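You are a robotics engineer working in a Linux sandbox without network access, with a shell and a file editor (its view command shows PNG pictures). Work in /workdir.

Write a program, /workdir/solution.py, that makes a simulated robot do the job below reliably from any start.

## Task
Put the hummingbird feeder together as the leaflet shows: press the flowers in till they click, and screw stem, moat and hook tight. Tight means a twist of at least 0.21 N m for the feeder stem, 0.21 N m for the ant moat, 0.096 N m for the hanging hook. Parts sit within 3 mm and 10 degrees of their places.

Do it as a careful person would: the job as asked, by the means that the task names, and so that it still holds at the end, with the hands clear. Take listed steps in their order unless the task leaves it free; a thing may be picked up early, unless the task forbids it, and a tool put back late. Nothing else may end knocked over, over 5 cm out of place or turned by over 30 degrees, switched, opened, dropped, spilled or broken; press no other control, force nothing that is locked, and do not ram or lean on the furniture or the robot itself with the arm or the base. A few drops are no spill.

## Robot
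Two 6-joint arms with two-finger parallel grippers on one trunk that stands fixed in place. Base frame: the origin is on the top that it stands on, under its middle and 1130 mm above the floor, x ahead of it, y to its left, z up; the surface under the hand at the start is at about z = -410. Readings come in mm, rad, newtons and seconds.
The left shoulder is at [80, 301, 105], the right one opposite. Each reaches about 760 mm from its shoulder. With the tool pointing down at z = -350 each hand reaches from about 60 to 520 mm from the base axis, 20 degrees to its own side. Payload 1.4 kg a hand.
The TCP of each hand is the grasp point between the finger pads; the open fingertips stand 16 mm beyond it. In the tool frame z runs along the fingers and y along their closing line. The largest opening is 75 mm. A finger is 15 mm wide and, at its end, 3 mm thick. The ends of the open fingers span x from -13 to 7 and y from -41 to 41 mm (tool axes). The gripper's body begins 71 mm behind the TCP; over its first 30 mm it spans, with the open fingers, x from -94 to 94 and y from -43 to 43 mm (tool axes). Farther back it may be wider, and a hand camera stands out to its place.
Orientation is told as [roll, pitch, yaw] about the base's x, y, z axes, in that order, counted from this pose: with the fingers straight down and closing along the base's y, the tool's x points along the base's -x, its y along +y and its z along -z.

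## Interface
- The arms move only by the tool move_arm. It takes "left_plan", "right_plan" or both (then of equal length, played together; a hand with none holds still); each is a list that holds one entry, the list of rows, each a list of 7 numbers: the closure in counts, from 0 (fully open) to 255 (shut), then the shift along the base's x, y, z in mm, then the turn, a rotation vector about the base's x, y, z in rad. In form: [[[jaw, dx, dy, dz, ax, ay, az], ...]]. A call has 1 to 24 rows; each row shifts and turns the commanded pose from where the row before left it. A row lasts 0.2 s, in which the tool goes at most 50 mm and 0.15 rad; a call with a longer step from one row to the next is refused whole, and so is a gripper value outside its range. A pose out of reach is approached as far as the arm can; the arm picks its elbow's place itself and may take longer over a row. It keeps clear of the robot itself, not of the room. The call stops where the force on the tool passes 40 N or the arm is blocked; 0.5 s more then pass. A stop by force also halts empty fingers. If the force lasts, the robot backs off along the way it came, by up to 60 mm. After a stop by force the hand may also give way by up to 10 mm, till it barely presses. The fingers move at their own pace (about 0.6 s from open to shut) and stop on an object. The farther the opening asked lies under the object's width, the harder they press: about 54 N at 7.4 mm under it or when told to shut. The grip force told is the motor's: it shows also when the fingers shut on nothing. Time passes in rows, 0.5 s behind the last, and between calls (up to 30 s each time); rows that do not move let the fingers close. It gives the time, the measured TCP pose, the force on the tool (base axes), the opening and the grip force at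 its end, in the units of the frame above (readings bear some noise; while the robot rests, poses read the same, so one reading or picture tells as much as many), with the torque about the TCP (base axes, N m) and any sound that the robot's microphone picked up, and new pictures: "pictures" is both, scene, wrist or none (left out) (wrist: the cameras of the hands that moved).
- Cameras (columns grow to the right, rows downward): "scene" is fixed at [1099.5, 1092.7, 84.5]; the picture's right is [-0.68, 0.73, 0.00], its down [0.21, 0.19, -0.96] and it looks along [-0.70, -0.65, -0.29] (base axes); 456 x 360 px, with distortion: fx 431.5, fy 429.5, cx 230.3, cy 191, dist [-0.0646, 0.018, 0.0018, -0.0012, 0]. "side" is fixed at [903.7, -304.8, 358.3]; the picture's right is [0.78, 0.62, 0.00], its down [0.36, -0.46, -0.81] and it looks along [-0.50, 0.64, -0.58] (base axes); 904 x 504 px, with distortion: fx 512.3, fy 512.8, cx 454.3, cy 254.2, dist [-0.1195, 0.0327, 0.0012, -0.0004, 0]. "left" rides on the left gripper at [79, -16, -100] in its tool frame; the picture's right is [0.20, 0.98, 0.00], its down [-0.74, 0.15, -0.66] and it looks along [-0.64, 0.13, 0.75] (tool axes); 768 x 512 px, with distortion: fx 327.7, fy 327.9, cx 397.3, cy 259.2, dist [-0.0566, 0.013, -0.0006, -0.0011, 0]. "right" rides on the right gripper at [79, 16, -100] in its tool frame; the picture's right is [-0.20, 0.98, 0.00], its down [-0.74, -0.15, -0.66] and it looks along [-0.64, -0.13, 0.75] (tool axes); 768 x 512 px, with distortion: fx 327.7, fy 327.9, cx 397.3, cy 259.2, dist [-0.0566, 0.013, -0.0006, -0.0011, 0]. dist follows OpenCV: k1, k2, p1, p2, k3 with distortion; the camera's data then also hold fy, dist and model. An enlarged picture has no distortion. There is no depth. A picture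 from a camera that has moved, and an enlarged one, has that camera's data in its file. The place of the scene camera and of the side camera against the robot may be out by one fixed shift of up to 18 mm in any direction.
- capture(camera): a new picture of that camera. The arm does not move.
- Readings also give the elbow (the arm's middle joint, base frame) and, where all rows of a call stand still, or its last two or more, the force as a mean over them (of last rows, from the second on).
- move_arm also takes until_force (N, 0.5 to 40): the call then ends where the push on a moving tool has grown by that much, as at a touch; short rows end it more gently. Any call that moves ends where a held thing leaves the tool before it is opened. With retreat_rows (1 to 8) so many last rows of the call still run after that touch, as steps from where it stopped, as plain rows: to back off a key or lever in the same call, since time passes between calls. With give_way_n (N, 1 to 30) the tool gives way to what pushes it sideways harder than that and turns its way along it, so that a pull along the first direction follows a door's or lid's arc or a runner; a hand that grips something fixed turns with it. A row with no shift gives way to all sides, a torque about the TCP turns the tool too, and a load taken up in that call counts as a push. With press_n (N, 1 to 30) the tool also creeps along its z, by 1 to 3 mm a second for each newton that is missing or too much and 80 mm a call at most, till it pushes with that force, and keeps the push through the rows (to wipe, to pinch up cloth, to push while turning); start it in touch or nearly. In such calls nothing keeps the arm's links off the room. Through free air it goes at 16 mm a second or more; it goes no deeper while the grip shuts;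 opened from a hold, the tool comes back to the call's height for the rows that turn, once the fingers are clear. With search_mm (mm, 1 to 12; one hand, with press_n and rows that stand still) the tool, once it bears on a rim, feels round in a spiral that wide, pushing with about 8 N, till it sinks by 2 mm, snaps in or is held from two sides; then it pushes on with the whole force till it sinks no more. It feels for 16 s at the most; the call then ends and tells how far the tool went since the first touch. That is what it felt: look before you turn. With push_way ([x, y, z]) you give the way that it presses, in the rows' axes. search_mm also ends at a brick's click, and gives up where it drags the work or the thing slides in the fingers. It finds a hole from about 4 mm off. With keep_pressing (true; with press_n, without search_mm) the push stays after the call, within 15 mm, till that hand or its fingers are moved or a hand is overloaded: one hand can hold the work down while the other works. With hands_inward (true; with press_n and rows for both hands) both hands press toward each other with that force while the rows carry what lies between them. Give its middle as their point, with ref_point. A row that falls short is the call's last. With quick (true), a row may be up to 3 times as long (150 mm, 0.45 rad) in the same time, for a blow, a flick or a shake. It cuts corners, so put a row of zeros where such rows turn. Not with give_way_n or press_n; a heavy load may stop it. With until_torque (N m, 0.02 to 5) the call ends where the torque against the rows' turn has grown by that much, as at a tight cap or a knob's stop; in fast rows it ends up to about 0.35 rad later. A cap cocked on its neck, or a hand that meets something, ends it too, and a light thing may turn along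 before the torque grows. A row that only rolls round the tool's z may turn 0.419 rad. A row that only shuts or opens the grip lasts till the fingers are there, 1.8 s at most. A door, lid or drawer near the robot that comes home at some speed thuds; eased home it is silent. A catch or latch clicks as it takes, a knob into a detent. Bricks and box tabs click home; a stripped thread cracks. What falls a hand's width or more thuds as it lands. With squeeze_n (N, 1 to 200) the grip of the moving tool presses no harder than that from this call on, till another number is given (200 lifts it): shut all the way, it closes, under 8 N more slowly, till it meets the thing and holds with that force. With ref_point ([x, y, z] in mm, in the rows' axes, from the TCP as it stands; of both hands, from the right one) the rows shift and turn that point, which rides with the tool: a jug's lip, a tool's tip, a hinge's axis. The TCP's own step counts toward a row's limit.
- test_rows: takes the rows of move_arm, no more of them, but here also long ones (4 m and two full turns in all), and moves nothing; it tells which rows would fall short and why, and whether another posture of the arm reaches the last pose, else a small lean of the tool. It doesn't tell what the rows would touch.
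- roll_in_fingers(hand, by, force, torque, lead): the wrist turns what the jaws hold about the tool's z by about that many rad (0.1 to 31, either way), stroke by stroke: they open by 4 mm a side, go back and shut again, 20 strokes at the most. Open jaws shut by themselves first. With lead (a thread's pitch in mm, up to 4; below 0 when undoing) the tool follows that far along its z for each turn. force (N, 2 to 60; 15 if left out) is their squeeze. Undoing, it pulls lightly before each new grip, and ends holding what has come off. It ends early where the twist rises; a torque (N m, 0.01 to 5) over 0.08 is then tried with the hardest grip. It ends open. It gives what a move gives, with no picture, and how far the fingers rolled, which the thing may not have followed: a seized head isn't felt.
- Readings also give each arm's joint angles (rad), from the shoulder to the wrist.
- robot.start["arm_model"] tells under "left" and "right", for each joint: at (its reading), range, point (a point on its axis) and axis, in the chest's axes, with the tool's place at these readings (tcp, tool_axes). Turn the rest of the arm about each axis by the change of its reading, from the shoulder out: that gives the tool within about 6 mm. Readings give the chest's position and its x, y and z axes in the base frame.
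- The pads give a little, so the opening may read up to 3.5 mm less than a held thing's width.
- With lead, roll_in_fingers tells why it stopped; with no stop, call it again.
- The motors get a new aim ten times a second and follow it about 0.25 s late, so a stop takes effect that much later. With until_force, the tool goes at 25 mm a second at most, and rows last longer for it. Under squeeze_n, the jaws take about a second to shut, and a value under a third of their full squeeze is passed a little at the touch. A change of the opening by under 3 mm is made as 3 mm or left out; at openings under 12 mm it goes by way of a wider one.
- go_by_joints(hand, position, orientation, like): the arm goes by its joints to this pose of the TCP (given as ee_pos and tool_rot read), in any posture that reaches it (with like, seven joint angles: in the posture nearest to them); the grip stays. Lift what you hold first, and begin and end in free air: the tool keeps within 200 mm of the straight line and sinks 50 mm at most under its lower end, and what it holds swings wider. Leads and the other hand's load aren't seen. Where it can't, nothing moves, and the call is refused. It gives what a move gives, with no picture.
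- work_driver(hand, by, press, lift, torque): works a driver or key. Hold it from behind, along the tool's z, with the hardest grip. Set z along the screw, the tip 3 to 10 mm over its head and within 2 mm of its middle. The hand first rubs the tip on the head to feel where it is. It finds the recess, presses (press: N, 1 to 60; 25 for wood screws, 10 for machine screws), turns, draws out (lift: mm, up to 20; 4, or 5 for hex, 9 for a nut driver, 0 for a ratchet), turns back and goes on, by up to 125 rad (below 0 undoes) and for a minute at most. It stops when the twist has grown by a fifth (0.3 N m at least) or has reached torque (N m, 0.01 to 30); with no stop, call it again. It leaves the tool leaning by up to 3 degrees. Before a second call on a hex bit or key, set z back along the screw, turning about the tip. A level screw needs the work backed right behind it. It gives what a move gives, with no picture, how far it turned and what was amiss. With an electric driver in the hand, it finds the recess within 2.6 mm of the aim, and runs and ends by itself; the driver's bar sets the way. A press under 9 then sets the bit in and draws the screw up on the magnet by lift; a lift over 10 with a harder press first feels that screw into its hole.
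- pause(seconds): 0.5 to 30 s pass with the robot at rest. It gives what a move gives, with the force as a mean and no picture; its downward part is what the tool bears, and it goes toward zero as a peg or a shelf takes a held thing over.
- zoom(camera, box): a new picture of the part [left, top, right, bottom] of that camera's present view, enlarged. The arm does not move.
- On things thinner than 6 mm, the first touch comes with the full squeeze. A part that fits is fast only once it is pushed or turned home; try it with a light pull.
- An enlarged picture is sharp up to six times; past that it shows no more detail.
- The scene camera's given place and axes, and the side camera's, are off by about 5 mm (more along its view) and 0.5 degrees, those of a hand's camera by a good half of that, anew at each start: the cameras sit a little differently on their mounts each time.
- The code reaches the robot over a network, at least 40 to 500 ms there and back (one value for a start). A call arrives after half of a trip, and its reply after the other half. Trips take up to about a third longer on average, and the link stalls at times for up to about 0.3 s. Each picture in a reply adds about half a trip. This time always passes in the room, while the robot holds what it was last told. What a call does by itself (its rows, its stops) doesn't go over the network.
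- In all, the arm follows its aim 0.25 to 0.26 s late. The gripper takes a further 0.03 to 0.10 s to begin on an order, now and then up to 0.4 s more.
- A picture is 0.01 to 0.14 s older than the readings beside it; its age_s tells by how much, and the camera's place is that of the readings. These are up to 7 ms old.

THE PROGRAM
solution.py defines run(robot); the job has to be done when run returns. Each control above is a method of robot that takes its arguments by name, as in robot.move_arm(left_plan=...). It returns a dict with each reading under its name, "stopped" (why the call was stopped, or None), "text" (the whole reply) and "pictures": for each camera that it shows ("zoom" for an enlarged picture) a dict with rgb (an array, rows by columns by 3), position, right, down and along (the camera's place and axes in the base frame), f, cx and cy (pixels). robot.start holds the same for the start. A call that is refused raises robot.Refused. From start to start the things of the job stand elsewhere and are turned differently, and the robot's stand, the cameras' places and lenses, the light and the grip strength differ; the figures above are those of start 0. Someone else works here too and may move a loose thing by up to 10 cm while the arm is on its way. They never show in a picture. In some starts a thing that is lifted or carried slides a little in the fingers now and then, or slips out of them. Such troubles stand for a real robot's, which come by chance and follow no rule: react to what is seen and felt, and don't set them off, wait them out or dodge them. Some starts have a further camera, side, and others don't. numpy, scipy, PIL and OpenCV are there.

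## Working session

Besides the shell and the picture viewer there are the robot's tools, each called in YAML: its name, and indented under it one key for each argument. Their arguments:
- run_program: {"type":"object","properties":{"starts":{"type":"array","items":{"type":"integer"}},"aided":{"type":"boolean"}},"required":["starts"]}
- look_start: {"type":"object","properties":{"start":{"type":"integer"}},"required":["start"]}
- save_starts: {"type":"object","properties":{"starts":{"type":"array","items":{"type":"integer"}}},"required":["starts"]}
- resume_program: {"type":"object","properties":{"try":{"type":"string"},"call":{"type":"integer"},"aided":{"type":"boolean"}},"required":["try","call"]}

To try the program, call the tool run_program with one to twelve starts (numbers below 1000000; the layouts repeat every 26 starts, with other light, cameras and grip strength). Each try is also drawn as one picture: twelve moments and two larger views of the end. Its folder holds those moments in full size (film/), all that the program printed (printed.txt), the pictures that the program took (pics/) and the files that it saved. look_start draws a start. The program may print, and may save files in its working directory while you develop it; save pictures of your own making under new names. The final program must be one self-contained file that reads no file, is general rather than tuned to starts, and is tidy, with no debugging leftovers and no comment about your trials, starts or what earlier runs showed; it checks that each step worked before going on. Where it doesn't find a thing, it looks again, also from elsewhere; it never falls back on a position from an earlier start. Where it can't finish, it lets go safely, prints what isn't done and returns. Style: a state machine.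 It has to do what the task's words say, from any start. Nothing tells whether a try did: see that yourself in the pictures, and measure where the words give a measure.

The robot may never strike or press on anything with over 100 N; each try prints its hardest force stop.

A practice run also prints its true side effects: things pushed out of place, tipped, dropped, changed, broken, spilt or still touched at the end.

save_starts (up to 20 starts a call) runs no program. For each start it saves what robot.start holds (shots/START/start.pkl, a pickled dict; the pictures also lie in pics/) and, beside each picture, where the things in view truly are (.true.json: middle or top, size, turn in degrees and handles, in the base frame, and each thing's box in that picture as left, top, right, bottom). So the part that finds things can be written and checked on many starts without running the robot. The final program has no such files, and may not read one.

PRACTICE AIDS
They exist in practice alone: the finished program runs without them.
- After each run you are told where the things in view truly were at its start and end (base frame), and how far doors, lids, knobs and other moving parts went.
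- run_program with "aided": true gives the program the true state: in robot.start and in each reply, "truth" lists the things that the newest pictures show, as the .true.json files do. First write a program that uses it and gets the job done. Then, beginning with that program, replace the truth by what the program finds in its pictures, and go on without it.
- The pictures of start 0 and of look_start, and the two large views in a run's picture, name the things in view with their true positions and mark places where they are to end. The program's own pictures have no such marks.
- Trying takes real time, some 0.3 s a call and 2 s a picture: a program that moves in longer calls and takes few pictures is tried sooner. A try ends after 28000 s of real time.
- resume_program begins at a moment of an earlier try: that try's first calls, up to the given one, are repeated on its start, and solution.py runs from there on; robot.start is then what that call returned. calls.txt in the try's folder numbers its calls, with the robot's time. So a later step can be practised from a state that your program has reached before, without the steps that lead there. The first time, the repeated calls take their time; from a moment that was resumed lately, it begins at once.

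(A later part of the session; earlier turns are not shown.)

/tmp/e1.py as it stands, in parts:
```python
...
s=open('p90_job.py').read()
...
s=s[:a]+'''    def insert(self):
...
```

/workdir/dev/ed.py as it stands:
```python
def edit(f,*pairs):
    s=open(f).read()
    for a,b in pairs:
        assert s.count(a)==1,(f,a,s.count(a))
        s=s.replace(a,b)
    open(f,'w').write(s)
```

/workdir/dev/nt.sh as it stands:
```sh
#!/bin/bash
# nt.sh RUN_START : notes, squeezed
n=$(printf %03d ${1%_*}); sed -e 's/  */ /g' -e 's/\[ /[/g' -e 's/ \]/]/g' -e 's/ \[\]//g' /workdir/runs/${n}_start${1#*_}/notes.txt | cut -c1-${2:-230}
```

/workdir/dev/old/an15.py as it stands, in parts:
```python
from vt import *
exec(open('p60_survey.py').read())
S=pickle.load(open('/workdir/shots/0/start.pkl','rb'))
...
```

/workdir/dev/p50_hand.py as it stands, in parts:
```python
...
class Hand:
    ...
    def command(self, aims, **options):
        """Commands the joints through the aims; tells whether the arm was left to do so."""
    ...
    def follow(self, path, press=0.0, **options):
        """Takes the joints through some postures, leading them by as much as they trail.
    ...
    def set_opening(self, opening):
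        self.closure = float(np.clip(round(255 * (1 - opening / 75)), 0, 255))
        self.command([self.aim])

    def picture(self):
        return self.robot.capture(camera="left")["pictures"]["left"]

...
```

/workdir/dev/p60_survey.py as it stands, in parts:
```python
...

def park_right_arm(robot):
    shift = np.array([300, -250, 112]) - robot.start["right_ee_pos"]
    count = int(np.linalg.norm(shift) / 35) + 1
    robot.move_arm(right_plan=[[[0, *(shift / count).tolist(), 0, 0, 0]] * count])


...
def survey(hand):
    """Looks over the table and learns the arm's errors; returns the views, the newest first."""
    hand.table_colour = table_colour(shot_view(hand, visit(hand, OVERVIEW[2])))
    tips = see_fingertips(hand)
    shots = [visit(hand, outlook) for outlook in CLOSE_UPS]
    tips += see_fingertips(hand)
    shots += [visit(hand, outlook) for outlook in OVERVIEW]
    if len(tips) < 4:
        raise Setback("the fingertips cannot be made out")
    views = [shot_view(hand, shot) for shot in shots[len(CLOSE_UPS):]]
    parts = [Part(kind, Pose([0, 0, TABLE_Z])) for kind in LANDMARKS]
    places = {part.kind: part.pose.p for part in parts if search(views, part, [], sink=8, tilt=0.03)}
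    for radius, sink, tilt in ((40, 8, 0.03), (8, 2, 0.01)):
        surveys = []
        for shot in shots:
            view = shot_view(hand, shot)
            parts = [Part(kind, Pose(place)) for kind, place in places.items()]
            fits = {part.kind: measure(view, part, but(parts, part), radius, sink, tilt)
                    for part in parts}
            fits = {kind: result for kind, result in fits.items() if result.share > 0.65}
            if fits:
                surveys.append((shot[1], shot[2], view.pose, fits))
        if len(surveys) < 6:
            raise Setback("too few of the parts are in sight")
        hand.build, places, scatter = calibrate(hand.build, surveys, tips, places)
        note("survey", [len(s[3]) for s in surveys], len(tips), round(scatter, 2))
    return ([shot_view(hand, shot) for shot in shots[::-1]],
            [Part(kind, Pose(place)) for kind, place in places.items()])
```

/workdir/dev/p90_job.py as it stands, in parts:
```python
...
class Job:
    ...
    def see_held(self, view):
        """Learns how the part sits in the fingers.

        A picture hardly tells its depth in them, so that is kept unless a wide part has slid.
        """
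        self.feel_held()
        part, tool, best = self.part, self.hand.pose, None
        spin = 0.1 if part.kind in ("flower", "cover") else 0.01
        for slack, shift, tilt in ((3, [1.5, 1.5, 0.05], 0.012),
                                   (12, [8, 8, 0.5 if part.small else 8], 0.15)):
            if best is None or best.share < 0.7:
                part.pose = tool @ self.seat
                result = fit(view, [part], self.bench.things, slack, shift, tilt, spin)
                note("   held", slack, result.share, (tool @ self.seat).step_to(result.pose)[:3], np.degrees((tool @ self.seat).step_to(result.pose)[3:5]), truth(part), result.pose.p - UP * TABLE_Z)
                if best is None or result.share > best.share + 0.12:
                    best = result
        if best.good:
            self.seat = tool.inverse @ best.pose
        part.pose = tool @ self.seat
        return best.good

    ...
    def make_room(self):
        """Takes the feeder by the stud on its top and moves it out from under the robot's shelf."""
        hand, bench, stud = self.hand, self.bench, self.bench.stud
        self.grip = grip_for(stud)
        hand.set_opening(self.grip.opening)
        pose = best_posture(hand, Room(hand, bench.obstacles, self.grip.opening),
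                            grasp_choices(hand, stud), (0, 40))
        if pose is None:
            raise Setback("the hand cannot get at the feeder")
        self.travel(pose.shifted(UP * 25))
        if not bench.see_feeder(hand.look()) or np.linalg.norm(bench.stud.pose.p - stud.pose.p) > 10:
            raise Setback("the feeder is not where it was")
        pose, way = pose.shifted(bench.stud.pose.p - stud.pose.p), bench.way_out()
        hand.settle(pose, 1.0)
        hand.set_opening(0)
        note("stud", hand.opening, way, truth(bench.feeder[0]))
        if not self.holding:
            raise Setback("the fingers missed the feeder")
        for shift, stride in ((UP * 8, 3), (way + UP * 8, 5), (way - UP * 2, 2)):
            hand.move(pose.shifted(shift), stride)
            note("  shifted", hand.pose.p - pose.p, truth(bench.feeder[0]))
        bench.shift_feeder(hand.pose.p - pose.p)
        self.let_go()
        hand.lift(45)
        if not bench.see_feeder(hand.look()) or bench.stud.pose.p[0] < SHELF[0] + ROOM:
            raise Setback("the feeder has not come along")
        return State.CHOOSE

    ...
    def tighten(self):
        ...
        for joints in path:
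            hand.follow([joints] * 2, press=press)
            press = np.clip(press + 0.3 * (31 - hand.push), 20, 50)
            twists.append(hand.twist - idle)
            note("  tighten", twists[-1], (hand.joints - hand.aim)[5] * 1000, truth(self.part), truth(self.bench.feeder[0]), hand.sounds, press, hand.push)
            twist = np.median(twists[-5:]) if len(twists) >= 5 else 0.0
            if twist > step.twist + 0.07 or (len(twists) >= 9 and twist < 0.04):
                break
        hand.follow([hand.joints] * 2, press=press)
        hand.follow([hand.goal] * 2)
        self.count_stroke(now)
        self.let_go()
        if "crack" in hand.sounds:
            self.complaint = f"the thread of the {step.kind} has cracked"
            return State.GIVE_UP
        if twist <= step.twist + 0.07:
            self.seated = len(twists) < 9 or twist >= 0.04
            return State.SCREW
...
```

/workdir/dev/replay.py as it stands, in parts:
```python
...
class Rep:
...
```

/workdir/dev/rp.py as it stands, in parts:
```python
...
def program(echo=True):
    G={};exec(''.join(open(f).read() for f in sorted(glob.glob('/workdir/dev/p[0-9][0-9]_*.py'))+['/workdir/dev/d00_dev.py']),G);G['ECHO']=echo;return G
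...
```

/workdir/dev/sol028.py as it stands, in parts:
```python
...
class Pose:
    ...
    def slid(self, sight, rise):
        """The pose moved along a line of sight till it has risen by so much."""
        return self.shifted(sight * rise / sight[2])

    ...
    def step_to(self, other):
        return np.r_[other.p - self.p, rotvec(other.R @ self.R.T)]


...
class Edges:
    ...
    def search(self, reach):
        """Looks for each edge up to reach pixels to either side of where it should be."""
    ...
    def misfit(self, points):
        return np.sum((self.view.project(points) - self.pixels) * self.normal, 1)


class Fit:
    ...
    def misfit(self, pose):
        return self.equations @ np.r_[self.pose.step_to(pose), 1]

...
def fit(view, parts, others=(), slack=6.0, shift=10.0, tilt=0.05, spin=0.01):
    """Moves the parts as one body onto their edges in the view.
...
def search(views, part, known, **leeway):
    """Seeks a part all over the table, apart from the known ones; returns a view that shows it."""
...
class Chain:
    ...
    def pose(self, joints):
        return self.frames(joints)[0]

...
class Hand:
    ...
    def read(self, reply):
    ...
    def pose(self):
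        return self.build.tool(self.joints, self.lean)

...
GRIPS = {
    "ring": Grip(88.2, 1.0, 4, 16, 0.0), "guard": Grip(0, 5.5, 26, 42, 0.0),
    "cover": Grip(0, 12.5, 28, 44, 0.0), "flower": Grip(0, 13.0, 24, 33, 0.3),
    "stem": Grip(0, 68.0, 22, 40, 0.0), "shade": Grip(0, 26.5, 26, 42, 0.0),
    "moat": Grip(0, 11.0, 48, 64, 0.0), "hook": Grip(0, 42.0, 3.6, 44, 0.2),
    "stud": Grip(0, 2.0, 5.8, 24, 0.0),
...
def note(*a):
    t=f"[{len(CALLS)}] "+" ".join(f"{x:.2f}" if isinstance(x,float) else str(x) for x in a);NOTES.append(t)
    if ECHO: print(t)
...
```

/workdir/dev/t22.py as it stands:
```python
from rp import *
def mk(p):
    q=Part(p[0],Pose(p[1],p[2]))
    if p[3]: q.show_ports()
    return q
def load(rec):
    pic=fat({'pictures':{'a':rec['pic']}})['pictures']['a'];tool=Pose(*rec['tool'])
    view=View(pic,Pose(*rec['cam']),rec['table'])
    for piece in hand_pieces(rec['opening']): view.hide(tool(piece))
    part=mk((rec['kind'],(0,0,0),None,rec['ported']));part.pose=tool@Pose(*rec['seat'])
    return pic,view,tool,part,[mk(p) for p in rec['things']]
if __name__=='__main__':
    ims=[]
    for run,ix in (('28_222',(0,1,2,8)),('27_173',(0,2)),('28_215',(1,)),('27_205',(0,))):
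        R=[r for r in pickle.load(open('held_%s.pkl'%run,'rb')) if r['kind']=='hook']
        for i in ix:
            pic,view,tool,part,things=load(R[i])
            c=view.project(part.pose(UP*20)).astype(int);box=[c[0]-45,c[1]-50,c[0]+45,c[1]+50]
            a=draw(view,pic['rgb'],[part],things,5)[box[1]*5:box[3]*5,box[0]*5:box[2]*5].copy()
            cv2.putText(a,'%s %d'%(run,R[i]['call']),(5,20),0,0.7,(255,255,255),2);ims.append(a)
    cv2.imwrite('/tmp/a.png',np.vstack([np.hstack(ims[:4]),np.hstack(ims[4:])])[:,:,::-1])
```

View /tmp/a.png

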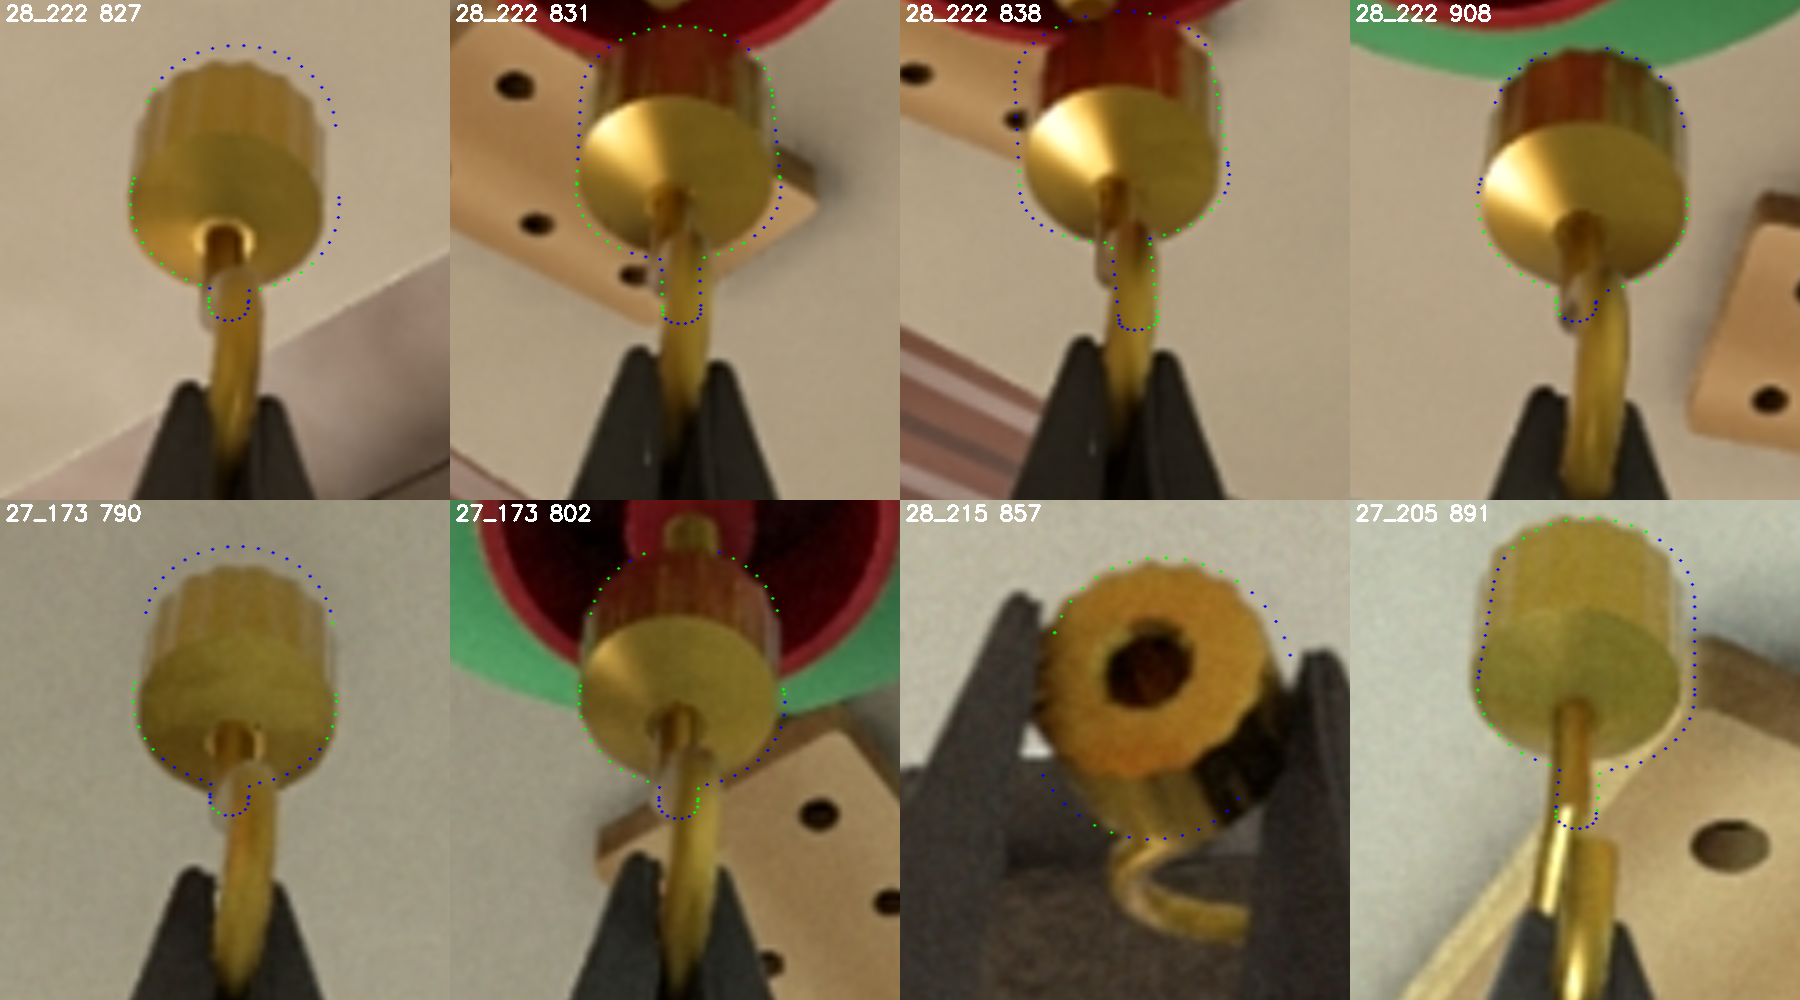

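```bash
cd /workdir/dev; ./nt.sh 28_211 210 | awk -F'[][]' '$2>=538 && $2<=556'; echo; ./nt.sh 28_212 210 | awk -F'[][]' '$2>=778 && $2<=796'
```

```text
[538] tighten 0.17 38.26 T(310 325 z52 y62 t0) T(310 325 z0 y79 t0) 35.59 31.80
[539] tighten 0.23 43.15 T(310 325 z52 y61 t0) T(310 325 z0 y79 t0) 36.28 28.70
[540] tighten 0.17 45.15 T(310 325 z52 y60 t0) T(310 325 z0 y79 t0) 36.13 31.50
[541] tighten 0.24 43.93 T(311 325 z52 y59 t0) T(311 325 z0 y79 t0) 36.31 30.40
[542] tighten 0.24 43.50 T(311 325 z52 y57 t0) T(311 325 z0 y79 t0) 36.19 31.40
[543] tighten 0.28 48.14 T(311 325 z52 y56 t0) T(311 325 z0 y78 t0) 36.37 30.40
[544] tighten 0.27 50.34 T(311 325 z52 y55 t0) T(311 325 z0 y78 t0) 36.67 30.00
[545] tighten 0.28 51.80 T(311 325 z52 y54 t0) T(311 325 z0 y78 t0) 36.37 32.00
[546] tighten 0.30 55.23 T(311 325 z52 y53 t0) T(311 325 z0 y78 t0) 36.46 30.70
[547] tighten 0.32 49.15 T(311 325 z52 y52 t0) T(311 325 z0 y77 t0) 36.46 31.00
[548] tighten 0.36 54.96 T(311 325 z52 y51 t0) T(311 325 z0 y77 t0) 36.31 31.50
[549] ! ['stopped in row 2 (left hand): the force on the tool passed its limit at 43 N (the readings are from after the stop); the commanded pose is now the mea']
[552] tight after 3.07 idle 0.04
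[553] == CHECK stem
[554] feeder 0 False 10 0.72 1051 [0.08 -1.35 0.] -3.70 T(311 325 z0 y77 t0)
[554] check 0.89 [-1.67 0.96 0.] [1.26 -0.18] 0.22 T(311 325 z52 y51 t0) T(311 325 z0 y77 t0)
[554] == CHOOSE None
[554] == APPROACH shade

[778] tighten 0.20 39.30 T(320 328 z139 y38 t0) T(320 328 z0 y91 t0) 34.33 30.30
[779] tighten 0.21 40.83 T(320 328 z139 y36 t0) T(320 328 z0 y90 t0) 34.48 30.50
[780] tighten 0.21 42.15 T(320 328 z139 y35 t0) T(320 328 z0 y90 t0) 34.63 30.50
[781] tighten 0.22 44.21 T(321 328 z139 y34 t0) T(321 328 z0 y90 t0) 34.69 30.80
[782] tighten 0.21 46.87 T(321 328 z139 y33 t0) T(321 328 z0 y90 t0) 34.81 30.60
[783] tighten 0.27 46.37 T(321 328 z139 y31 t0) T(321 328 z0 y89 t0) 34.99 30.40
[784] tighten 0.27 49.43 T(321 328 z139 y30 t0) T(321 328 z0 y89 t0) 34.90 31.30
[785] tighten 0.30 50.84 T(321 328 z139 y29 t0) T(321 328 z0 y89 t0) 35.26 29.80
[786] tighten 0.24 44.12 T(321 327 z139 y27 t0) T(321 328 z0 y89 t0) 35.14 31.40
[787] tighten 0.32 47.60 T(321 327 z139 y26 t0) T(321 327 z0 y88 t0) 34.84 32.00
[788] tighten 0.32 55.03 T(321 327 z139 y25 t0) T(321 327 z0 y88 t0) 35.26 29.60
[789] ! ['stopped in row 2 (left hand): the force on the tool passed its limit at 41 N (the readings are from after the stop); the commanded pose is now the mea']
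[792] tight after 3.07 idle 0.05
[793] == CHECK moat
[794] feeder 0 False 11 0.67 214 [-1.46 2.42 -0.] -0.00 T(321 327 z0 y88 t0)
[794] check 0.86 [0.22 -0.17 -0.] [-0.62 0.5] 0.86 T(321 327 z139 y25 t0) T(321 327 z0 y88 t0)
[794] == CHOOSE None
[794] == APPROACH hook
```

```bash
cd /workdir/dev; grep -l Traceback ../runs/02[5-8]_start*/notes.txt; cat ed.py; python3 - <<'EOF'
from ed import edit
edit('p50_hand.py',('''    def picture(self):
''','''    def shut(self):
        """Shuts the fingers softly, so that they do not fling a light part, and then firmly."""
        self.closure = 255.0
        for squeeze in (8, 200):
            self.command([self.aim], squeeze_n=squeeze)

    def picture(self):
'''))
edit('p90_job.py',('''        hand.set_opening(0)
        note("closed"''','''        hand.shut()
        note("closed"'''),
('''        A picture hardly tells its depth in them, so that is kept unless a wide part has slid.
''','''        A picture hardly tells its depth in them, so that is kept unless a wide part has slid. Nor
        does it tell how the shiny hook leans.
'''),
('''        for slack, shift, tilt in ((3, [1.5, 1.5, 0.05], 0.012),
                                   (12, [8, 8, 0.5 if part.small else 8], 0.15)):
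''','''        lean = 0.012 if self.grip is GRIPS["hook"] else 0.15
        for slack, shift, tilt in ((3, [1.5, 1.5, 0.05], 0.012),
                                   (12, [8, 8, 0.5 if part.small else 8], lean)):
'''),
('''        hand.follow([hand.joints] * 2, press=press)
''','''        hand.follow([hand.joints] * 2, press=0.75 * press)
'''))
EOF
cat > t23.py <<'EOF'
from t22 import *
for run in ('28_222','27_173','28_215','27_205','28_212'):
    R=[r for r in pickle.load(open('held_%s.pkl'%run,'rb')) if r['kind']=='hook' and r['grip'][1]==42]
    for r in R[:3]:
        pic,view,tool,part,things=load(r);p0=part.pose;out=[]
        for slack,shift,tilt in ((3,[1.5,1.5,.05],.012),(12,[8,8,.5],.012),(12,[8,8,.5],.15)):
            part.pose=p0;f=fit(view,[part],things,slack,shift,tilt,0.01);s=p0.step_to(f.pose)
            out+=['%.2f'%f.share,s[:3].round(1),np.degrees(s[3:5]).round(1),'|']
        print(run,r['call'],*out)
EOF
python3 t23.py
```

```text
def edit(f,*pairs):
    s=open(f).read()
    for a,b in pairs:
        assert s.count(a)==1,(f,a,s.count(a))
        s=s.replace(a,b)
    open(f,'w').write(s)
28_222 827 0.62 [ 0.8 -1.5 -0. ] [-0.5  0.3] | 0.71 [ 1.2 -2.  -1. ] [-0.5  0.3] | 0.76 [-0.1 -1.6 -1. ] [ 4.2 11.1] |
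28_222 831 0.57 [-0.1 -0.1 -0. ] [-0.6 -0.6] | 0.60 [ 0.5  0.6 -0.9] [-0.6 -0.6] | 0.70 [ 0.1 -1.1 -0.4] [-9.   1.8] |
28_222 838 0.47 [ 0.3 -0.2 -0. ] [0. 0.] | 0.48 [ 0.4 -0.  -0.2] [0. 0.] | 0.47 [ 0.7  0.9 -0.4] [-8.1  6.6] |
27_173 790 0.82 [ 1.4 -1.6 -0. ] [-0.4  0.1] | 0.82 [ 1.6 -1.8 -0.4] [-0.4  0.1] | 0.88 [ 1.2 -1.9 -0.4] [-0.4  3. ] |
27_173 794 0.73 [ 0.  -0.1 -0. ] [-0.2 -0.2] | 0.73 [ 0.2  0.1 -0.4] [-0.3 -0.2] | 0.75 [ 0.8  0.6 -0.1] [ 8.2 -8.1] |
27_173 802 0.62 [ 0.3  0.1 -0. ] [0.1 0. ] | 0.62 [ 0.5  0.2 -0.4] [ 0. -0.] | 0.65 [ 1.1  0.7 -0.3] [ 9.7 -8. ] |
28_215 820 0.81 [-0.3 -0.8 -0. ] [-0.3 -0. ] | 0.82 [-0.2 -1.1 -0.5] [-0.2 -0.1] | 0.85 [-0.8 -0.9 -0.5] [2.7 4.8] |
28_215 917 0.91 [ 1.6 -1.3 -0. ] [-0.2  0.1] | 0.91 [ 1.8 -1.3 -0.3] [-0.3  0. ] | 0.88 [ 1.6 -1.3 -0.3] [-0.2  2.7] |
28_215 920 0.89 [-0.   0.1 -0. ] [-0.  0.] | 0.89 [ 0.2  0.2 -0.3] [-0.  0.] | 0.84 [-0.9  0.1 -0.2] [-1.3 11.8] |
27_205 891 0.67 [ 1.2 -0.3 -0. ] [-0.1 -0.2] | 0.81 [ 1.2  0.5 -1.1] [-0.1 -0.4] | 0.92 [ 1.4  1.  -1. ] [ 5.7 -1.4] |
27_205 895 0.86 [-0.   0.5 -0. ] [0.1 0.2] | 0.89 [ 0.4  0.6 -0.6] [0.1 0.2] | 0.87 [-1.   0.3 -0.3] [-2.5 12.7] |
27_205 902 0.88 [-0.2  0.3 -0. ] [0.2 0.2] | 0.89 [ 0.2  0.4 -0.5] [0.2 0.2] | 0.88 [-0.9  0.2 -0.3] [-2.  11.3] |
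28_212 808 0.79 [ 0.4 -0.9 -0. ] [-0.1 -0.1] | 0.79 [ 0.6 -1.2 -0.6] [-0.1 -0.1] | 0.88 [ 0.  -1.  -0.5] [2.2 4.7] |
28_212 811 0.74 [ 0.1 -0.1 -0. ] [0.1 0.2] | 0.77 [ 0.6  0.  -0.6] [-0.4  0.2] | 0.76 [-0.7 -0.8 -0.4] [-7.9 11.9] |
28_212 817 0.74 [-0.3 -0.2 -0. ] [-0.3  0.1] | 0.74 [-0.  -0.1 -0.3] [-0.3  0.1] | 0.72 [-0.7 -0.9 -0.3] [-7.6  8. ] |
```

```bash
cd /workdir/dev; cat > t24.py <<'EOF'
import glob,re,sys
for d in sorted(glob.glob('/workdir/runs/%s_start*'%sys.argv[1])):
    L=open(d+'/notes.txt').read().split('\n');kind=None;prev=None
    for i,l in enumerate(L):
        m=re.search(r'== (\w+) (\w+)',l)
        if m: st,kind=m.groups()
        m=re.search(r'^\[(\d+)\]\s+held (\d+) ([\d.]+) \[([^]]*)\] \[([^]]*)\] T\(.* t(\d+)\)',l)
        if m:
            if m[2]=='3': prev=float(m[3])
            elif float(m[3])>prev+0.12:
                nxt=next((x for x in L[i:] if ' lower ' in x or '== SET_DOWN' in x),'')
                t=re.search(r' t(\d+)\)',nxt)
                print(d[-12:],m[1],st,kind,prev,m[3],[round(float(x),1) for x in m[4].split()],[round(float(x)) for x in m[5].split()],'t',m[6],'->',t[1] if t else nxt[-20:])
EOF
python3 t24.py '02[78]'
```

```text
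027_start180 589 INSERT moat 0.64 0.80 [1.6, 0.8, -1.3] [1, 3] t 1 -> 4
027_start183 95 INSERT guard 0.6 0.78 [0.1, -0.1, 1.0] [0, 1] t 0 -> 0
027_start183 607 CARRY moat 0.65 0.80 [-0.5, 0.8, 0.8] [2, -1] t 1 -> 2
027_start183 615 INSERT moat 0.55 0.74 [0.9, 0.7, -0.9] [0, 4] t 2 -> 4
027_start186 87 GRASP guard 0.67 0.99 [-0.6, 0.3, 2.1] [0, 2] t 0 -> 2
027_start186 641 CARRY moat 0.64 0.93 [-1.6, -0.7, 1.8] [0, 0] t 1 -> 1
027_start189 87 GRASP guard 0.64 0.97 [-1.0, 0.6, 1.6] [0, 1] t 0 -> 1
027_start189 589 GRASP moat 0.64 0.81 [2.0, -1.4, 0.5] [-3, -2] t 1 -> 89] == SET_DOWN moat
027_start192 59 GRASP ring 0.7 0.95 [1.6, -4.6, -2.8] [0, -1] t 1 -> 1
027_start195 661 CARRY moat 0.56 0.93 [-1.2, -0.0, 1.8] [0, 0] t 1 -> 1
027_start197 92 GRASP guard 0.67 0.96 [-0.3, 0.3, 1.9] [0, 1] t 1 -> 0
027_start197 616 INSERT moat 0.65 0.78 [1.5, 1.2, -0.9] [1, 4] t 2 -> 3
027_start199 87 GRASP guard 0.35 1.00 [-1.9, 1.0, 4.2] [0, -1] t 1 -> 1
027_start199 647 CARRY moat 0.66 0.89 [-0.7, 0.3, 1.5] [2, -1] t 1 -> 3
027_start199 655 INSERT moat 0.62 0.94 [1.3, 0.2, -1.2] [-1, 3] t 3 -> 1
027_start205 891 GRASP hook 0.67 0.92 [1.4, 1.0, -1.0] [6, -1] t 2 -> 5
027_start207 89 GRASP guard 0.61 0.99 [-1.0, 0.6, 1.4] [-1, 2] t 1 -> 2
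027_start207 92 CARRY guard 0.57 0.94 [-0.1, -0.2, -0.2] [1, -4] t 5 -> 2
027_start207 689 GRASP shade 0.45 0.91 [2.2, 3.8, -1.8] [-1, 1] t 1 -> 2
028_start208 154 GRASP guard 0.63 0.95 [-0.3, 0.2, 1.8] [0, 1] t 0 -> 1
028_start208 645 CARRY moat 0.63 0.80 [-0.5, 1.0, 0.8] [2, -1] t 1 -> 2
028_start211 88 GRASP guard 0.7 0.98 [-1.5, 0.7, 1.6] [0, 2] t 1 -> 1
028_start212 92 CARRY guard 0.69 0.94 [-2.3, -0.2, 1.2] [0, 0] t 1 -> 1
028_start212 662 CARRY moat 0.67 0.91 [-1.2, -0.4, 1.5] [0, 0] t 0 -> 1
028_start215 92 GRASP guard 0.62 0.89 [-0.6, 0.5, 1.7] [0, 1] t 1 -> 1
028_start215 857 GRASP hook 0.54 0.87 [0.2, -1.8, 0.1] [6, 0] t 101 -> 57] == SET_DOWN hook
028_start216 89 GRASP ring 0.59 0.73 [-3.8, 2.6, 0.6] [-1, 0] t 1 -> 0
028_start216 124 GRASP guard 0.51 0.97 [0.1, -1.3, 1.9] [0, 0] t 0 -> 1
028_start216 637 CARRY moat 0.42 0.79 [-0.6, -0.7, 1.9] [0, -3] t 1 -> 4
028_start216 645 INSERT moat 0.56 0.89 [1.2, 1.0, -1.1] [0, 3] t 4 -> 1
028_start220 60 GRASP ring 0.67 0.89 [2.4, -1.4, 2.3] [0, 1] t 0 -> 2
028_start220 94 GRASP ring 0.13 0.94 [1.0, -8.2, 3.4] [-1, 1] t 1 -> 2
028_start220 123 GRASP guard 0.55 0.96 [-0.4, -0.8, -3.7] [0, 2] t 1 -> 2
028_start222 60 GRASP ring 0.61 0.75 [-2.8, 2.8, 2.6] [0, 2] t 0 -> 2
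028_start222 89 GRASP ring 0.58 0.77 [-1.2, 1.8, 2.8] [0, 2] t 0 -> 2
028_start222 119 GRASP guard 0.54 0.96 [-0.1, 0.3, -3.2] [-1, 2] t 0 -> 3
028_start222 638 GRASP moat 0.65 0.82 [0.5, -1.0, -1.2] [-1, 2] t 1 -> 38] == SET_DOWN moat
028_start222 827 GRASP hook 0.62 0.76 [-0.1, -1.6, -1.0] [4, 11] t 2 -> 21
028_start222 831 CARRY hook 0.57 0.70 [0.1, -1.1, -0.4] [-9, 2] t 11 -> 21
028_start224 624 CARRY shade 0.68 0.86 [0.2, -0.2, -1.3] [-1, 1] t 1 -> 1
028_start226 684 GRASP moat 0.3 0.92 [-2.3, 4.3, -0.8] [-16, -5] t 149 -> 84] == SET_DOWN moat
```

```bash
cd /workdir/dev; for r in ../runs/02[678]_start*; do echo $(basename $r) $(grep -h ' survey ' $r/notes.txt | awk '{print $(NF-1), $NF}') "ring:" $(awk '/== GRASP ring/{f=1} f&&/at grasp/{print; exit}' $r/notes.txt | sed 's/.*at grasp//; s/T(.*//') $(grep -c SETBACK $r/notes.txt); done; grep survey ../runs/028_start220/notes.txt; cat p35_tumbled.py
```

```text
026_start12 12 3.05 12 1.30 ring: [-0.09 -0.67 -1.4 ] 16
026_start130 11 1.17 11 0.92 ring: [-0.8 0.56 0.63] 4
026_start131 12 1.71 12 0.88 ring: [ 0.95 -0.43 -0.07] 2
026_start133 12 1.27 12 0.90 ring: [ 0.37 -0.6 0.71] 1
026_start135 12 1.88 12 1.04 ring: [-0.32 0.02 -0.05] 1
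026_start137 12 1.18 12 0.81 ring: [ 0.18 -1.16 -0.59] 1
026_start140 12 1.77 12 0.85 ring: [-0.04 -0.08 -0.14] 16
026_start144 12 2.34 12 1.25 ring: [-1.14 0.15 0.22] 18
026_start15 12 1.12 12 0.88 ring: [ 1.42 -1.24 -0.14] 17
026_start151 12 1.80 12 1.09 ring: [ 1. -0.42 -0.4 ] 4
026_start153 12 2.58 12 1.10 ring: [-0.1 -0.12 0.11] 16
026_start17 12 2.71 12 1.33 ring: [-0.52 0.61 -1.59] 15
027_start173 12 2.54 12 1.13 ring: [ 0.02 -0.24 -0.93] 1
027_start180 12 1.68 12 0.90 ring: [ 0.22 -0.04 -0.32] 0
027_start183 12 1.81 12 0.89 ring: [ 0.13 -0.32 -0.35] 0
027_start186 12 1.47 12 0.87 ring: [-0.07 0.29 0.06] 1
027_start189 12 1.23 12 0.84 ring: [ 0.03 -0.65 -0.55] 0
027_start192 12 1.85 12 0.88 ring: [ 0.04 -0.22 0.14] 3
027_start195 12 1.42 12 0.84 ring: [ 0.08 0.5 -0.65] 0
027_start197 12 1.64 12 1.33 ring: [ 2.32 -0.96 -0.26] 1
027_start199 12 3.07 12 1.39 ring: [-1.54 0.51 -1.81] 2
027_start205 11 2.81 11 1.16 ring: [ 1.31 -0.33 -0.83] 0
027_start207 12 2.51 12 1.97 ring: [ 0.17 0.33 -1.84] 2
027_start210 12 1.32 12 1.04 ring: [0.3 0.06 0.27] 0
028_start208 12 1.14 12 0.87 ring: [ 2.56 -1.35 -0.66] 2
028_start211 12 1.27 12 0.89 ring: [ 0.45 -0.05 0.29] 2
028_start212 12 1.43 12 0.94 ring: [-0.56 0.75 -0.36] 2
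028_start215 12 1.08 12 0.79 ring: [-0.86 -0.13 -0.25] 1
028_start216 12 1.81 12 1.00 ring: [ 0.87 -0.37 -0.9 ] 2
028_start218 12 1.71 12 0.92 ring: [ 0.56 -0.17 -0.34] 2
028_start220 12 3.29 12 1.75 ring: [-0.11 0.34 -3.01] 16
028_start222 12 2.35 12 1.37 ring: [ 0.48 -0.54 -0.68] 3
028_start224 12 1.31 12 0.84 ring: [ 1.55 -1.23 -1.16] 2
028_start226 12 3.31 12 3.07 ring: [ 0.88 -1.22 -1.63] 5
028_start228 12 1.03 12 0.92 ring: [ 0.71 -0.51 0.56] 2
028_start233 12 1.70 12 0.95 ring: [-1.32 0.38 -0.1 ] 2
[46] survey [1, 2, 2, 4, 3, 6, 3, 2, 3, 5, 6, 4, 6, 3, 1] 12 3.29
[46] survey [1, 2, 2, 4, 3, 6, 2, 2, 3, 3, 6, 4, 6, 3, 1] 12 1.75

# ---------------------------------------------------------------- finding what has fallen

# The colour of each part, the others that it may show, and that of a mark on one of its ends.
TINTS = {"flower": ("yellow brass", "orange", "orange"), "hook": ("brass yellow", "wood", ""),
         "stem": ("red", "brass yellow", "brass yellow"), "moat": ("red", "brass yellow", "brass yellow"),
         "ring": ("red", "", ""), "cover": ("red", "", ""), "guard": ("white", "clear", ""),
         "shade": ("green", "", "")}


def unexplained(view, known, *tints):
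    """For each set of colours, a map of the view: 1 where it shows one of them that no known
    part accounts for, below 0 where it shows another, 0 where it cannot tell."""
    grid = np.moveaxis(np.mgrid[1:view.size[1]:3, 1:view.size[0]:3][::-1], 0, -1)
    reach, colour, _ = first_hit(known, view.pose.p, view.rays(grid))

    def widened(flags):
        return cv2.dilate(cv2.resize(np.uint8(flags.reshape(grid.shape[:2])), view.size), np.ones((5, 5)))

    for names in tints:
        own = np.isin(COLOUR_NAMES, names.split())
        level = np.where(own[view.nearest], 1 - widened(own[colour]), 0.4 * widened(reach < np.inf) - 0.6)
        yield np.float32(level * (view.hidden == 0))


def blurred_at(image, view, points, blur):
    smooth = cv2.GaussianBlur(image, (0, 0), blur)
    return cv2.remap(smooth, view.project(points).astype(np.float32), None, cv2.INTER_LINEAR)


def stray_colour(views, part, known, top):
    """The point below top at which the views agree on seeing the part's colour; None if nowhere."""
    (x0, y0), (x1, y1) = TABLE
    points = np.moveaxis(np.mgrid[x0:x1:3, y0:y1:3, TABLE_Z + 6:top:4], 0, -1)
    points = points.reshape(len(points), -1, 3)
    votes, voters = 0, 1
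    for view in views:
        level, = unexplained(view, known, TINTS[part.kind][0])
        blur = 0.55 * part.size * view.focal[0] / (view.pose.p[2] - TABLE_Z)
        votes += np.sqrt(blurred_at(np.maximum(0, level), view, points, blur))
        votes += 0.3 * blurred_at(np.minimum(0, level), view, points, blur)
        voters += view.shows(view.project(points))
    votes = votes / voters - np.linalg.norm((points - part.pose.p) * [1, 1, 3], axis=-1) / 6000
    note("   votes", part.kind, votes.max(), points.reshape(-1, 3)[votes.argmax()])
    return points.reshape(-1, 3)[votes.argmax()] if votes.max() > 0.04 else None


class Screen:
    """What a view shows round a point, laid out for matching with drawings of a part."""

    HALF, PLAY = 32, 22                    # half the drawing's width, and how far it may shift

    def __init__(self, view, known, tints, centre, pitch):
        self.eye, self.pitch = view.pose.p, pitch
        self.marked = np.isin(COLOUR_NAMES, tints[2].split())
        span = np.arange(-self.HALF - self.PLAY, self.HALF + self.PLAY + 1) * pitch
        across = turn_onto(UP, unit(centre - self.eye))[:, :2]
        points = centre + np.dstack(np.meshgrid(span, span)) @ across.T
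        self.rays = unit(points - self.eye)
        body, mark, colour = (
            blurred_at(image, view, points, 0.3 * pitch * view.scale(centre))
            for image in (*unexplained(view, known, " ".join(tints), tints[2]), view.colour))
        slope = np.sqrt(np.square(np.gradient(np.log(colour + 0.08), axis=(0, 1))).sum((0, 3)))
        crease = (np.minimum(1, slope / 0.12) - 0.4) * cv2.dilate(np.abs(body), np.ones((5, 5)))
        self.evidence = np.float32(np.dstack([body, 6 * (mark + 0.3), crease]))

    def match(self, part):
        """How well outline, mark and creases agree at the best shift; also the ray to that place,
        and how much of the part has its colour there."""
        drawn = self.rays[self.PLAY:-self.PLAY, self.PLAY:-self.PLAY]
        reach, colour, _ = first_hit([part], self.eye, drawn.reshape(-1, 3))
        depth = np.minimum(reach, 1e4).reshape(drawn.shape[:2])
        creases = cv2.Laplacian(depth, -1) > 0.7 * self.pitch
        layers = [depth < 1e4, self.marked[colour].reshape(depth.shape), 2500 * creases / creases.sum()]
        response = cv2.matchTemplate(self.evidence, np.float32(np.dstack(layers)), cv2.TM_CCORR)
        row, column = np.unravel_index(response.argmax(), response.shape)
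        return (response.max(), self.rays[row + self.HALF, column + self.HALF],
                self.evidence[row:row + len(depth), column:column + len(depth), 0][layers[0]].mean())


def see_tumbled(view, part, others):
    """Measures anew a part that does not stand upright; tells whether it is still there."""
    before = part.pose
    if not fit(view, [part], others, 4, 2.0, 0.04, 0.05).good:
        part.pose = before
    note("   tumbled", before.step_to(part.pose)[:3], spot(view, [part], 6)[1])
    return spot(view, [part], 6)[1] > 0.2


def find_attitude(views, part, known, centre):
    """Tries the part turned every way about a centre; tells whether some pose suits the views."""
    model = Part("whole hook" if part.kind == "hook" else part.kind, part.pose)
    screens = [Screen(view, known, TINTS[part.kind], centre, model.size / 30)
               for view in views if view.frames(centre, 0)]

    def rate(R):
        model.pose = Pose(centre, R) @ Pose(-UP * model.height / 2)
        gains, rays, shares = zip(*(screen.match(model) for screen in screens))
        across = np.eye(3) - np.einsum("ni,nj->nij", rays, rays)
        pull = np.einsum("nij,nj->i", across, [screen.eye - centre for screen in screens])
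        model.pose = model.pose.shifted(np.linalg.solve(across.sum(0) + 0.01 * np.eye(3), pull))
        gap = model.lowest - TABLE_Z
        return (sum(gains) * (1 - 0.02 * max(0, -2 - gap)), np.mean(shares),
                model.pose.shifted(-UP * gap if gap < 3 else 0))

    if len(screens) < 2:
        return False
    random = np.random.default_rng(0)
    trials = [rate(R) for R in Rotation.random(600, random).as_matrix()]
    for count, steps, stride in ((14, 25, 0.25), (3, 50, 0.12)):
        trials = sorted(trials, key=lambda trial: -trial[0])[:count]
        for index in list(range(count)) * steps:
            R = turn(random.normal(size=3) * stride * random.random()) @ trials[index][2].R
            trials[index] = max(trials[index], rate(R), key=lambda trial: trial[0])
    _, share, pose = max(trials, key=lambda trial: trial[0])
    note("   attitude", part.kind, share, pose.p - UP * TABLE_Z, np.degrees(np.arccos(pose.axis[2])), truth(Part(part.kind, pose)))
    if share > 0.35:
        part.pose = pose
    return share > 0.35
```

```bash
cd /workdir/dev; cat > t25.py <<'EOF'
import sys
from rp import *
G=program(False)
src=open('p60_survey.py').read().replace("((40, 8, 0.03), (8, 2, 0.01))","((40, 8, 0.03), (8, 2, 0.01), (8, 2, 0.01), (8, 2, 0.01))").replace('''note("survey", [len(s[3]) for s in surveys], len(tips), round(scatter, 2))''','''REPORT(hand,surveys,places,scatter)''')
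exec(src,G)
def REPORT(hand,surveys,places,scatter):
    print(' ',[len(s[3]) for s in surveys],round(scatter,2),(hand.build.errors/G['Build'].SPREAD).round(1))
    LAST[:]=hand,surveys,places
LAST=[];G['REPORT']=REPORT
for run in sys.argv[1:]:
    print(run);r=Rep(run);G['park_right_arm'](r);H=G['Hand'](r);G['survey'](H)
    hand,surveys,places=LAST
    for joints,lean,camera,fits in surveys:
        true=hand.build.tool(joints,lean)@hand.build.mount;back=camera@true.inverse
        print('    ',' '.join('%s %.1f'%(k,np.sqrt(np.mean(f.misfit(back@G['Pose'](places[k],f.pose.R))**2))) for k,f in fits.items()))
EOF
(OMP_NUM_THREADS=1 python3 t25.py 28_220 27_207 > /tmp/o1 & OMP_NUM_THREADS=1 python3 t25.py 28_226 27_199 > /tmp/o2; wait); cat /tmp/o1 /tmp/o2
```

```text
28_220
  [1, 2, 2, 4, 3, 6, 3, 2, 3, 5, 6, 4, 6, 3, 1] 3.29 [ 2.1 -0.7  2.1  0.1  0.3  0.2 -3.   0.6  0.6  0.8  2.   2.1  2.1  0.8 -0.   0.1  0.2 -0.1  0.2]
  [1, 2, 2, 4, 3, 6, 2, 2, 3, 3, 6, 4, 6, 3, 1] 1.75 [ 1.2 -0.4  0.3  0.   0.2  0.  -2.8  0.6  0.6  1.5  2.3  2.8  1.6  0.8  0.   0.1  0.4 -0.   0.3]
  [1, 2, 3, 5, 3, 6, 3, 3, 4, 4, 6, 4, 6, 3, 1] 1.1 [ 0.8 -0.3 -0.5  0.   0.3 -0.1 -2.9  0.6  0.6  1.5  2.4  2.8  1.4  0.8  0.   0.   0.4  0.1  0.2]
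  [1, 2, 3, 5, 3, 6, 3, 3, 4, 4, 6, 4, 6, 3, 1] 0.91 [ 0.6 -0.2 -0.8  0.   0.4 -0.1 -2.9  0.5  0.5  1.4  2.6  2.7  1.5  0.8 -0.   0.1  0.3 -0.   0.1]
     shade 1.0
     cover 2.3 shade 3.6
     dish 0.9 ring 1.0 stem 1.8
     dish 2.4 guard 1.2 cover 2.6 shade 6.1 stem 1.6
     dish 1.9 cover 2.4 stem 2.1
     dish 1.3 ring 2.8 guard 2.0 cover 1.7 shade 0.9 stem 1.6
     guard 0.9 moat 1.9 stem 1.9
     ring 4.7 guard 2.7 moat 3.2
     dish 4.3 guard 1.7 moat 2.3 stem 2.3
     dish 1.5 guard 0.9 cover 0.7 stem 1.3
     dish 0.8 ring 0.2 guard 0.3 cover 1.1 moat 1.2 stem 0.5
     ring 2.6 guard 0.9 moat 1.5 stem 1.3
     dish 1.0 guard 0.6 cover 1.5 shade 1.1 moat 1.6 stem 0.7
     cover 1.7 shade 0.9 stem 2.2
     shade 2.1
27_207
  [1, 2, 3, 4, 3, 4, 3, 2, 3, 3, 4, 2, 5, 4, 2] 2.51 [ 1.2 -1.1  0.4  0.   0.7 -0.8 -1.2  0.9  0.1  0.6  2.3  3.6  1.9 -0.8  1.2  0.8 -0.1  0.3  0.6]
  [1, 2, 3, 4, 3, 4, 2, 1, 3, 3, 3, 2, 5, 4, 2] 1.97 [ 0.7 -0.8 -0.1  0.   0.3 -0.5 -1.1  0.9  0.1  1.   2.1  3.4  1.7 -0.6  1.1  0.9 -0.3 -0.5  0.6]
  [1, 2, 3, 4, 3, 4, 2, 1, 3, 3, 3, 2, 5, 4, 2] 1.88 [ 0.4 -0.7 -0.4  0.   0.2 -0.4 -1.1  0.9  0.   1.1  2.2  3.3  1.8 -0.6  1.1  0.9 -0.5 -0.8  0.5]
  [1, 2, 3, 4, 3, 4, 2, 1, 3, 3, 3, 2, 5, 4, 2] 1.85 [ 0.3 -0.7 -0.5  0.   0.2 -0.3 -1.1  0.9  0.   1.1  2.2  3.2  1.8 -0.6  1.1  0.9 -0.5 -0.9  0.5]
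     shade 1.8
     cover 4.5 shade 3.3
     dish 1.6 ring 1.7 stem 1.8
     dish 2.0 cover 2.8 moat 2.2 stem 1.3
     dish 5.6 cover 5.0 stem 3.9
     dish 1.9 cover 1.3 shade 1.7 stem 2.6
     ring 2.5 moat 2.0
     ring 5.0
     dish 3.5 moat 3.3 stem 2.3
     dish 1.4 moat 3.5 stem 2.0
     dish 0.7 moat 1.1 stem 0.6
     moat 1.4 stem 0.9
     dish 1.6 cover 2.1 shade 1.2 moat 3.2 stem 0.7
     dish 0.8 cover 1.2 shade 0.7 stem 3.6
     cover 2.7 shade 2.3
28_226
  [1, 2, 4, 3, 4, 5, 2, 3, 5, 6, 6, 4, 7, 5, 2] 3.31 [ 1.3 -0.5  0.1  0.   1.  -0.4 -1.4  0.2 -0.1  0.1  2.2  3.   2.1 -0.1  0.9  0.6  0.7 -0.1  0.5]
  [1, 2, 4, 4, 4, 5, 2, 3, 5, 6, 6, 4, 7, 5, 2] 3.07 [ 0.7 -0.4 -0.5  0.   0.5 -0.1 -1.4  0.2 -0.1  0.7  2.   3.   1.8 -0.1  0.9  0.6  0.7 -0.4  0.4]
  [1, 2, 4, 4, 4, 5, 2, 3, 5, 6, 6, 4, 7, 5, 2] 3.03 [ 0.4 -0.4 -0.8  0.   0.5 -0.1 -1.4  0.2 -0.1  0.8  2.   3.   1.8 -0.   0.9  0.7  0.7 -0.5  0.4]
  [1, 2, 4, 4, 4, 5, 2, 3, 5, 6, 6, 4, 7, 5, 2] 3.02 [ 0.3 -0.4 -0.9  0.   0.4 -0.1 -1.4  0.2 -0.1  0.8  2.   3.   1.7 -0.   0.9  0.7  0.6 -0.6  0.4]
     shade 0.7
     cover 2.3 shade 4.7
     dish 2.1 ring 2.1 guard 1.0 stem 1.0
     dish 1.3 guard 0.9 cover 2.2 stem 1.7
     dish 3.3 guard 2.1 cover 3.4 stem 3.7
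     dish 1.2 ring 2.6 guard 1.6 cover 1.3 stem 2.2
     guard 1.2 moat 1.2
     ring 6.9 guard 1.9 moat 2.8
     dish 4.2 ring 3.8 guard 1.6 moat 3.5 stem 3.3
     dish 2.2 ring 2.0 guard 1.1 cover 1.3 moat 3.4 stem 1.9
     dish 1.4 ring 1.2 guard 0.6 cover 1.5 moat 0.9 stem 0.9
     ring 0.9 guard 0.9 moat 1.7 stem 0.9
     dish 1.7 ring 2.4 guard 0.8 cover 1.3 shade 1.5 moat 2.0 stem 0.4
     dish 1.5 guard 1.6 cover 1.9 shade 0.9 stem 2.6
     cover 1.7 shade 2.1
27_199
  [1, 2, 2, 4, 3, 5, 4, 3, 4, 6, 6, 5, 7, 4, 2] 3.07 [-1.6  0.3 -3.6  0.   0.7 -0.6  2.5 -0.9  0.5 -0.1  1.5  2.6  2.4 -0.4 -0.2  0.4  0.7  0.3 -0.1]
  [1, 2, 4, 4, 4, 5, 3, 3, 5, 5, 6, 5, 7, 5, 2] 1.39 [-0.8 -0.2 -2.1 -0.   0.5 -0.2  2.2 -0.8  0.6 -0.3  1.8  2.8  1.6 -0.3  0.   0.3  1.4  0.2  0.2]
  [1, 2, 4, 4, 4, 5, 4, 3, 5, 5, 6, 5, 7, 5, 2] 1.08 [-0.5 -0.3 -1.4 -0.   0.4 -0.1  2.2 -0.8  0.6 -0.1  1.8  2.6  1.8 -0.2  0.1  0.4  1.4  0.   0.2]
  [1, 2, 4, 4, 4, 5, 4, 3, 5, 5, 6, 5, 7, 5, 2] 0.98 [-0.3 -0.4 -1.1 -0.   0.4 -0.1  2.2 -0.8  0.6  0.   1.8  2.7  1.8 -0.3  0.   0.3  1.4  0.1  0.1]
     shade 1.4
     cover 2.5 shade 2.1
     dish 2.1 ring 2.9 guard 1.9 stem 4.5
     dish 2.8 guard 2.4 cover 2.0 stem 1.8
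     dish 2.0 guard 1.9 cover 2.6 stem 2.9
     dish 1.7 ring 4.4 guard 2.9 cover 2.6 stem 4.6
     ring 0.4 guard 1.0 moat 1.3 stem 1.2
     ring 2.6 guard 2.1 moat 2.8
     dish 4.6 ring 4.2 guard 1.9 moat 4.7 stem 3.7
     dish 4.5 guard 1.3 cover 3.2 moat 3.7 stem 2.8
     dish 2.2 ring 2.5 guard 1.1 cover 2.0 moat 1.8 stem 1.4
     dish 1.5 ring 1.8 guard 0.8 moat 1.0 stem 1.3
     dish 2.9 ring 3.5 guard 1.4 cover 3.0 shade 4.0 moat 2.9 stem 2.4
     dish 0.9 guard 0.9 cover 0.8 shade 0.4 stem 0.7
     cover 1.8 shade 1.4
```

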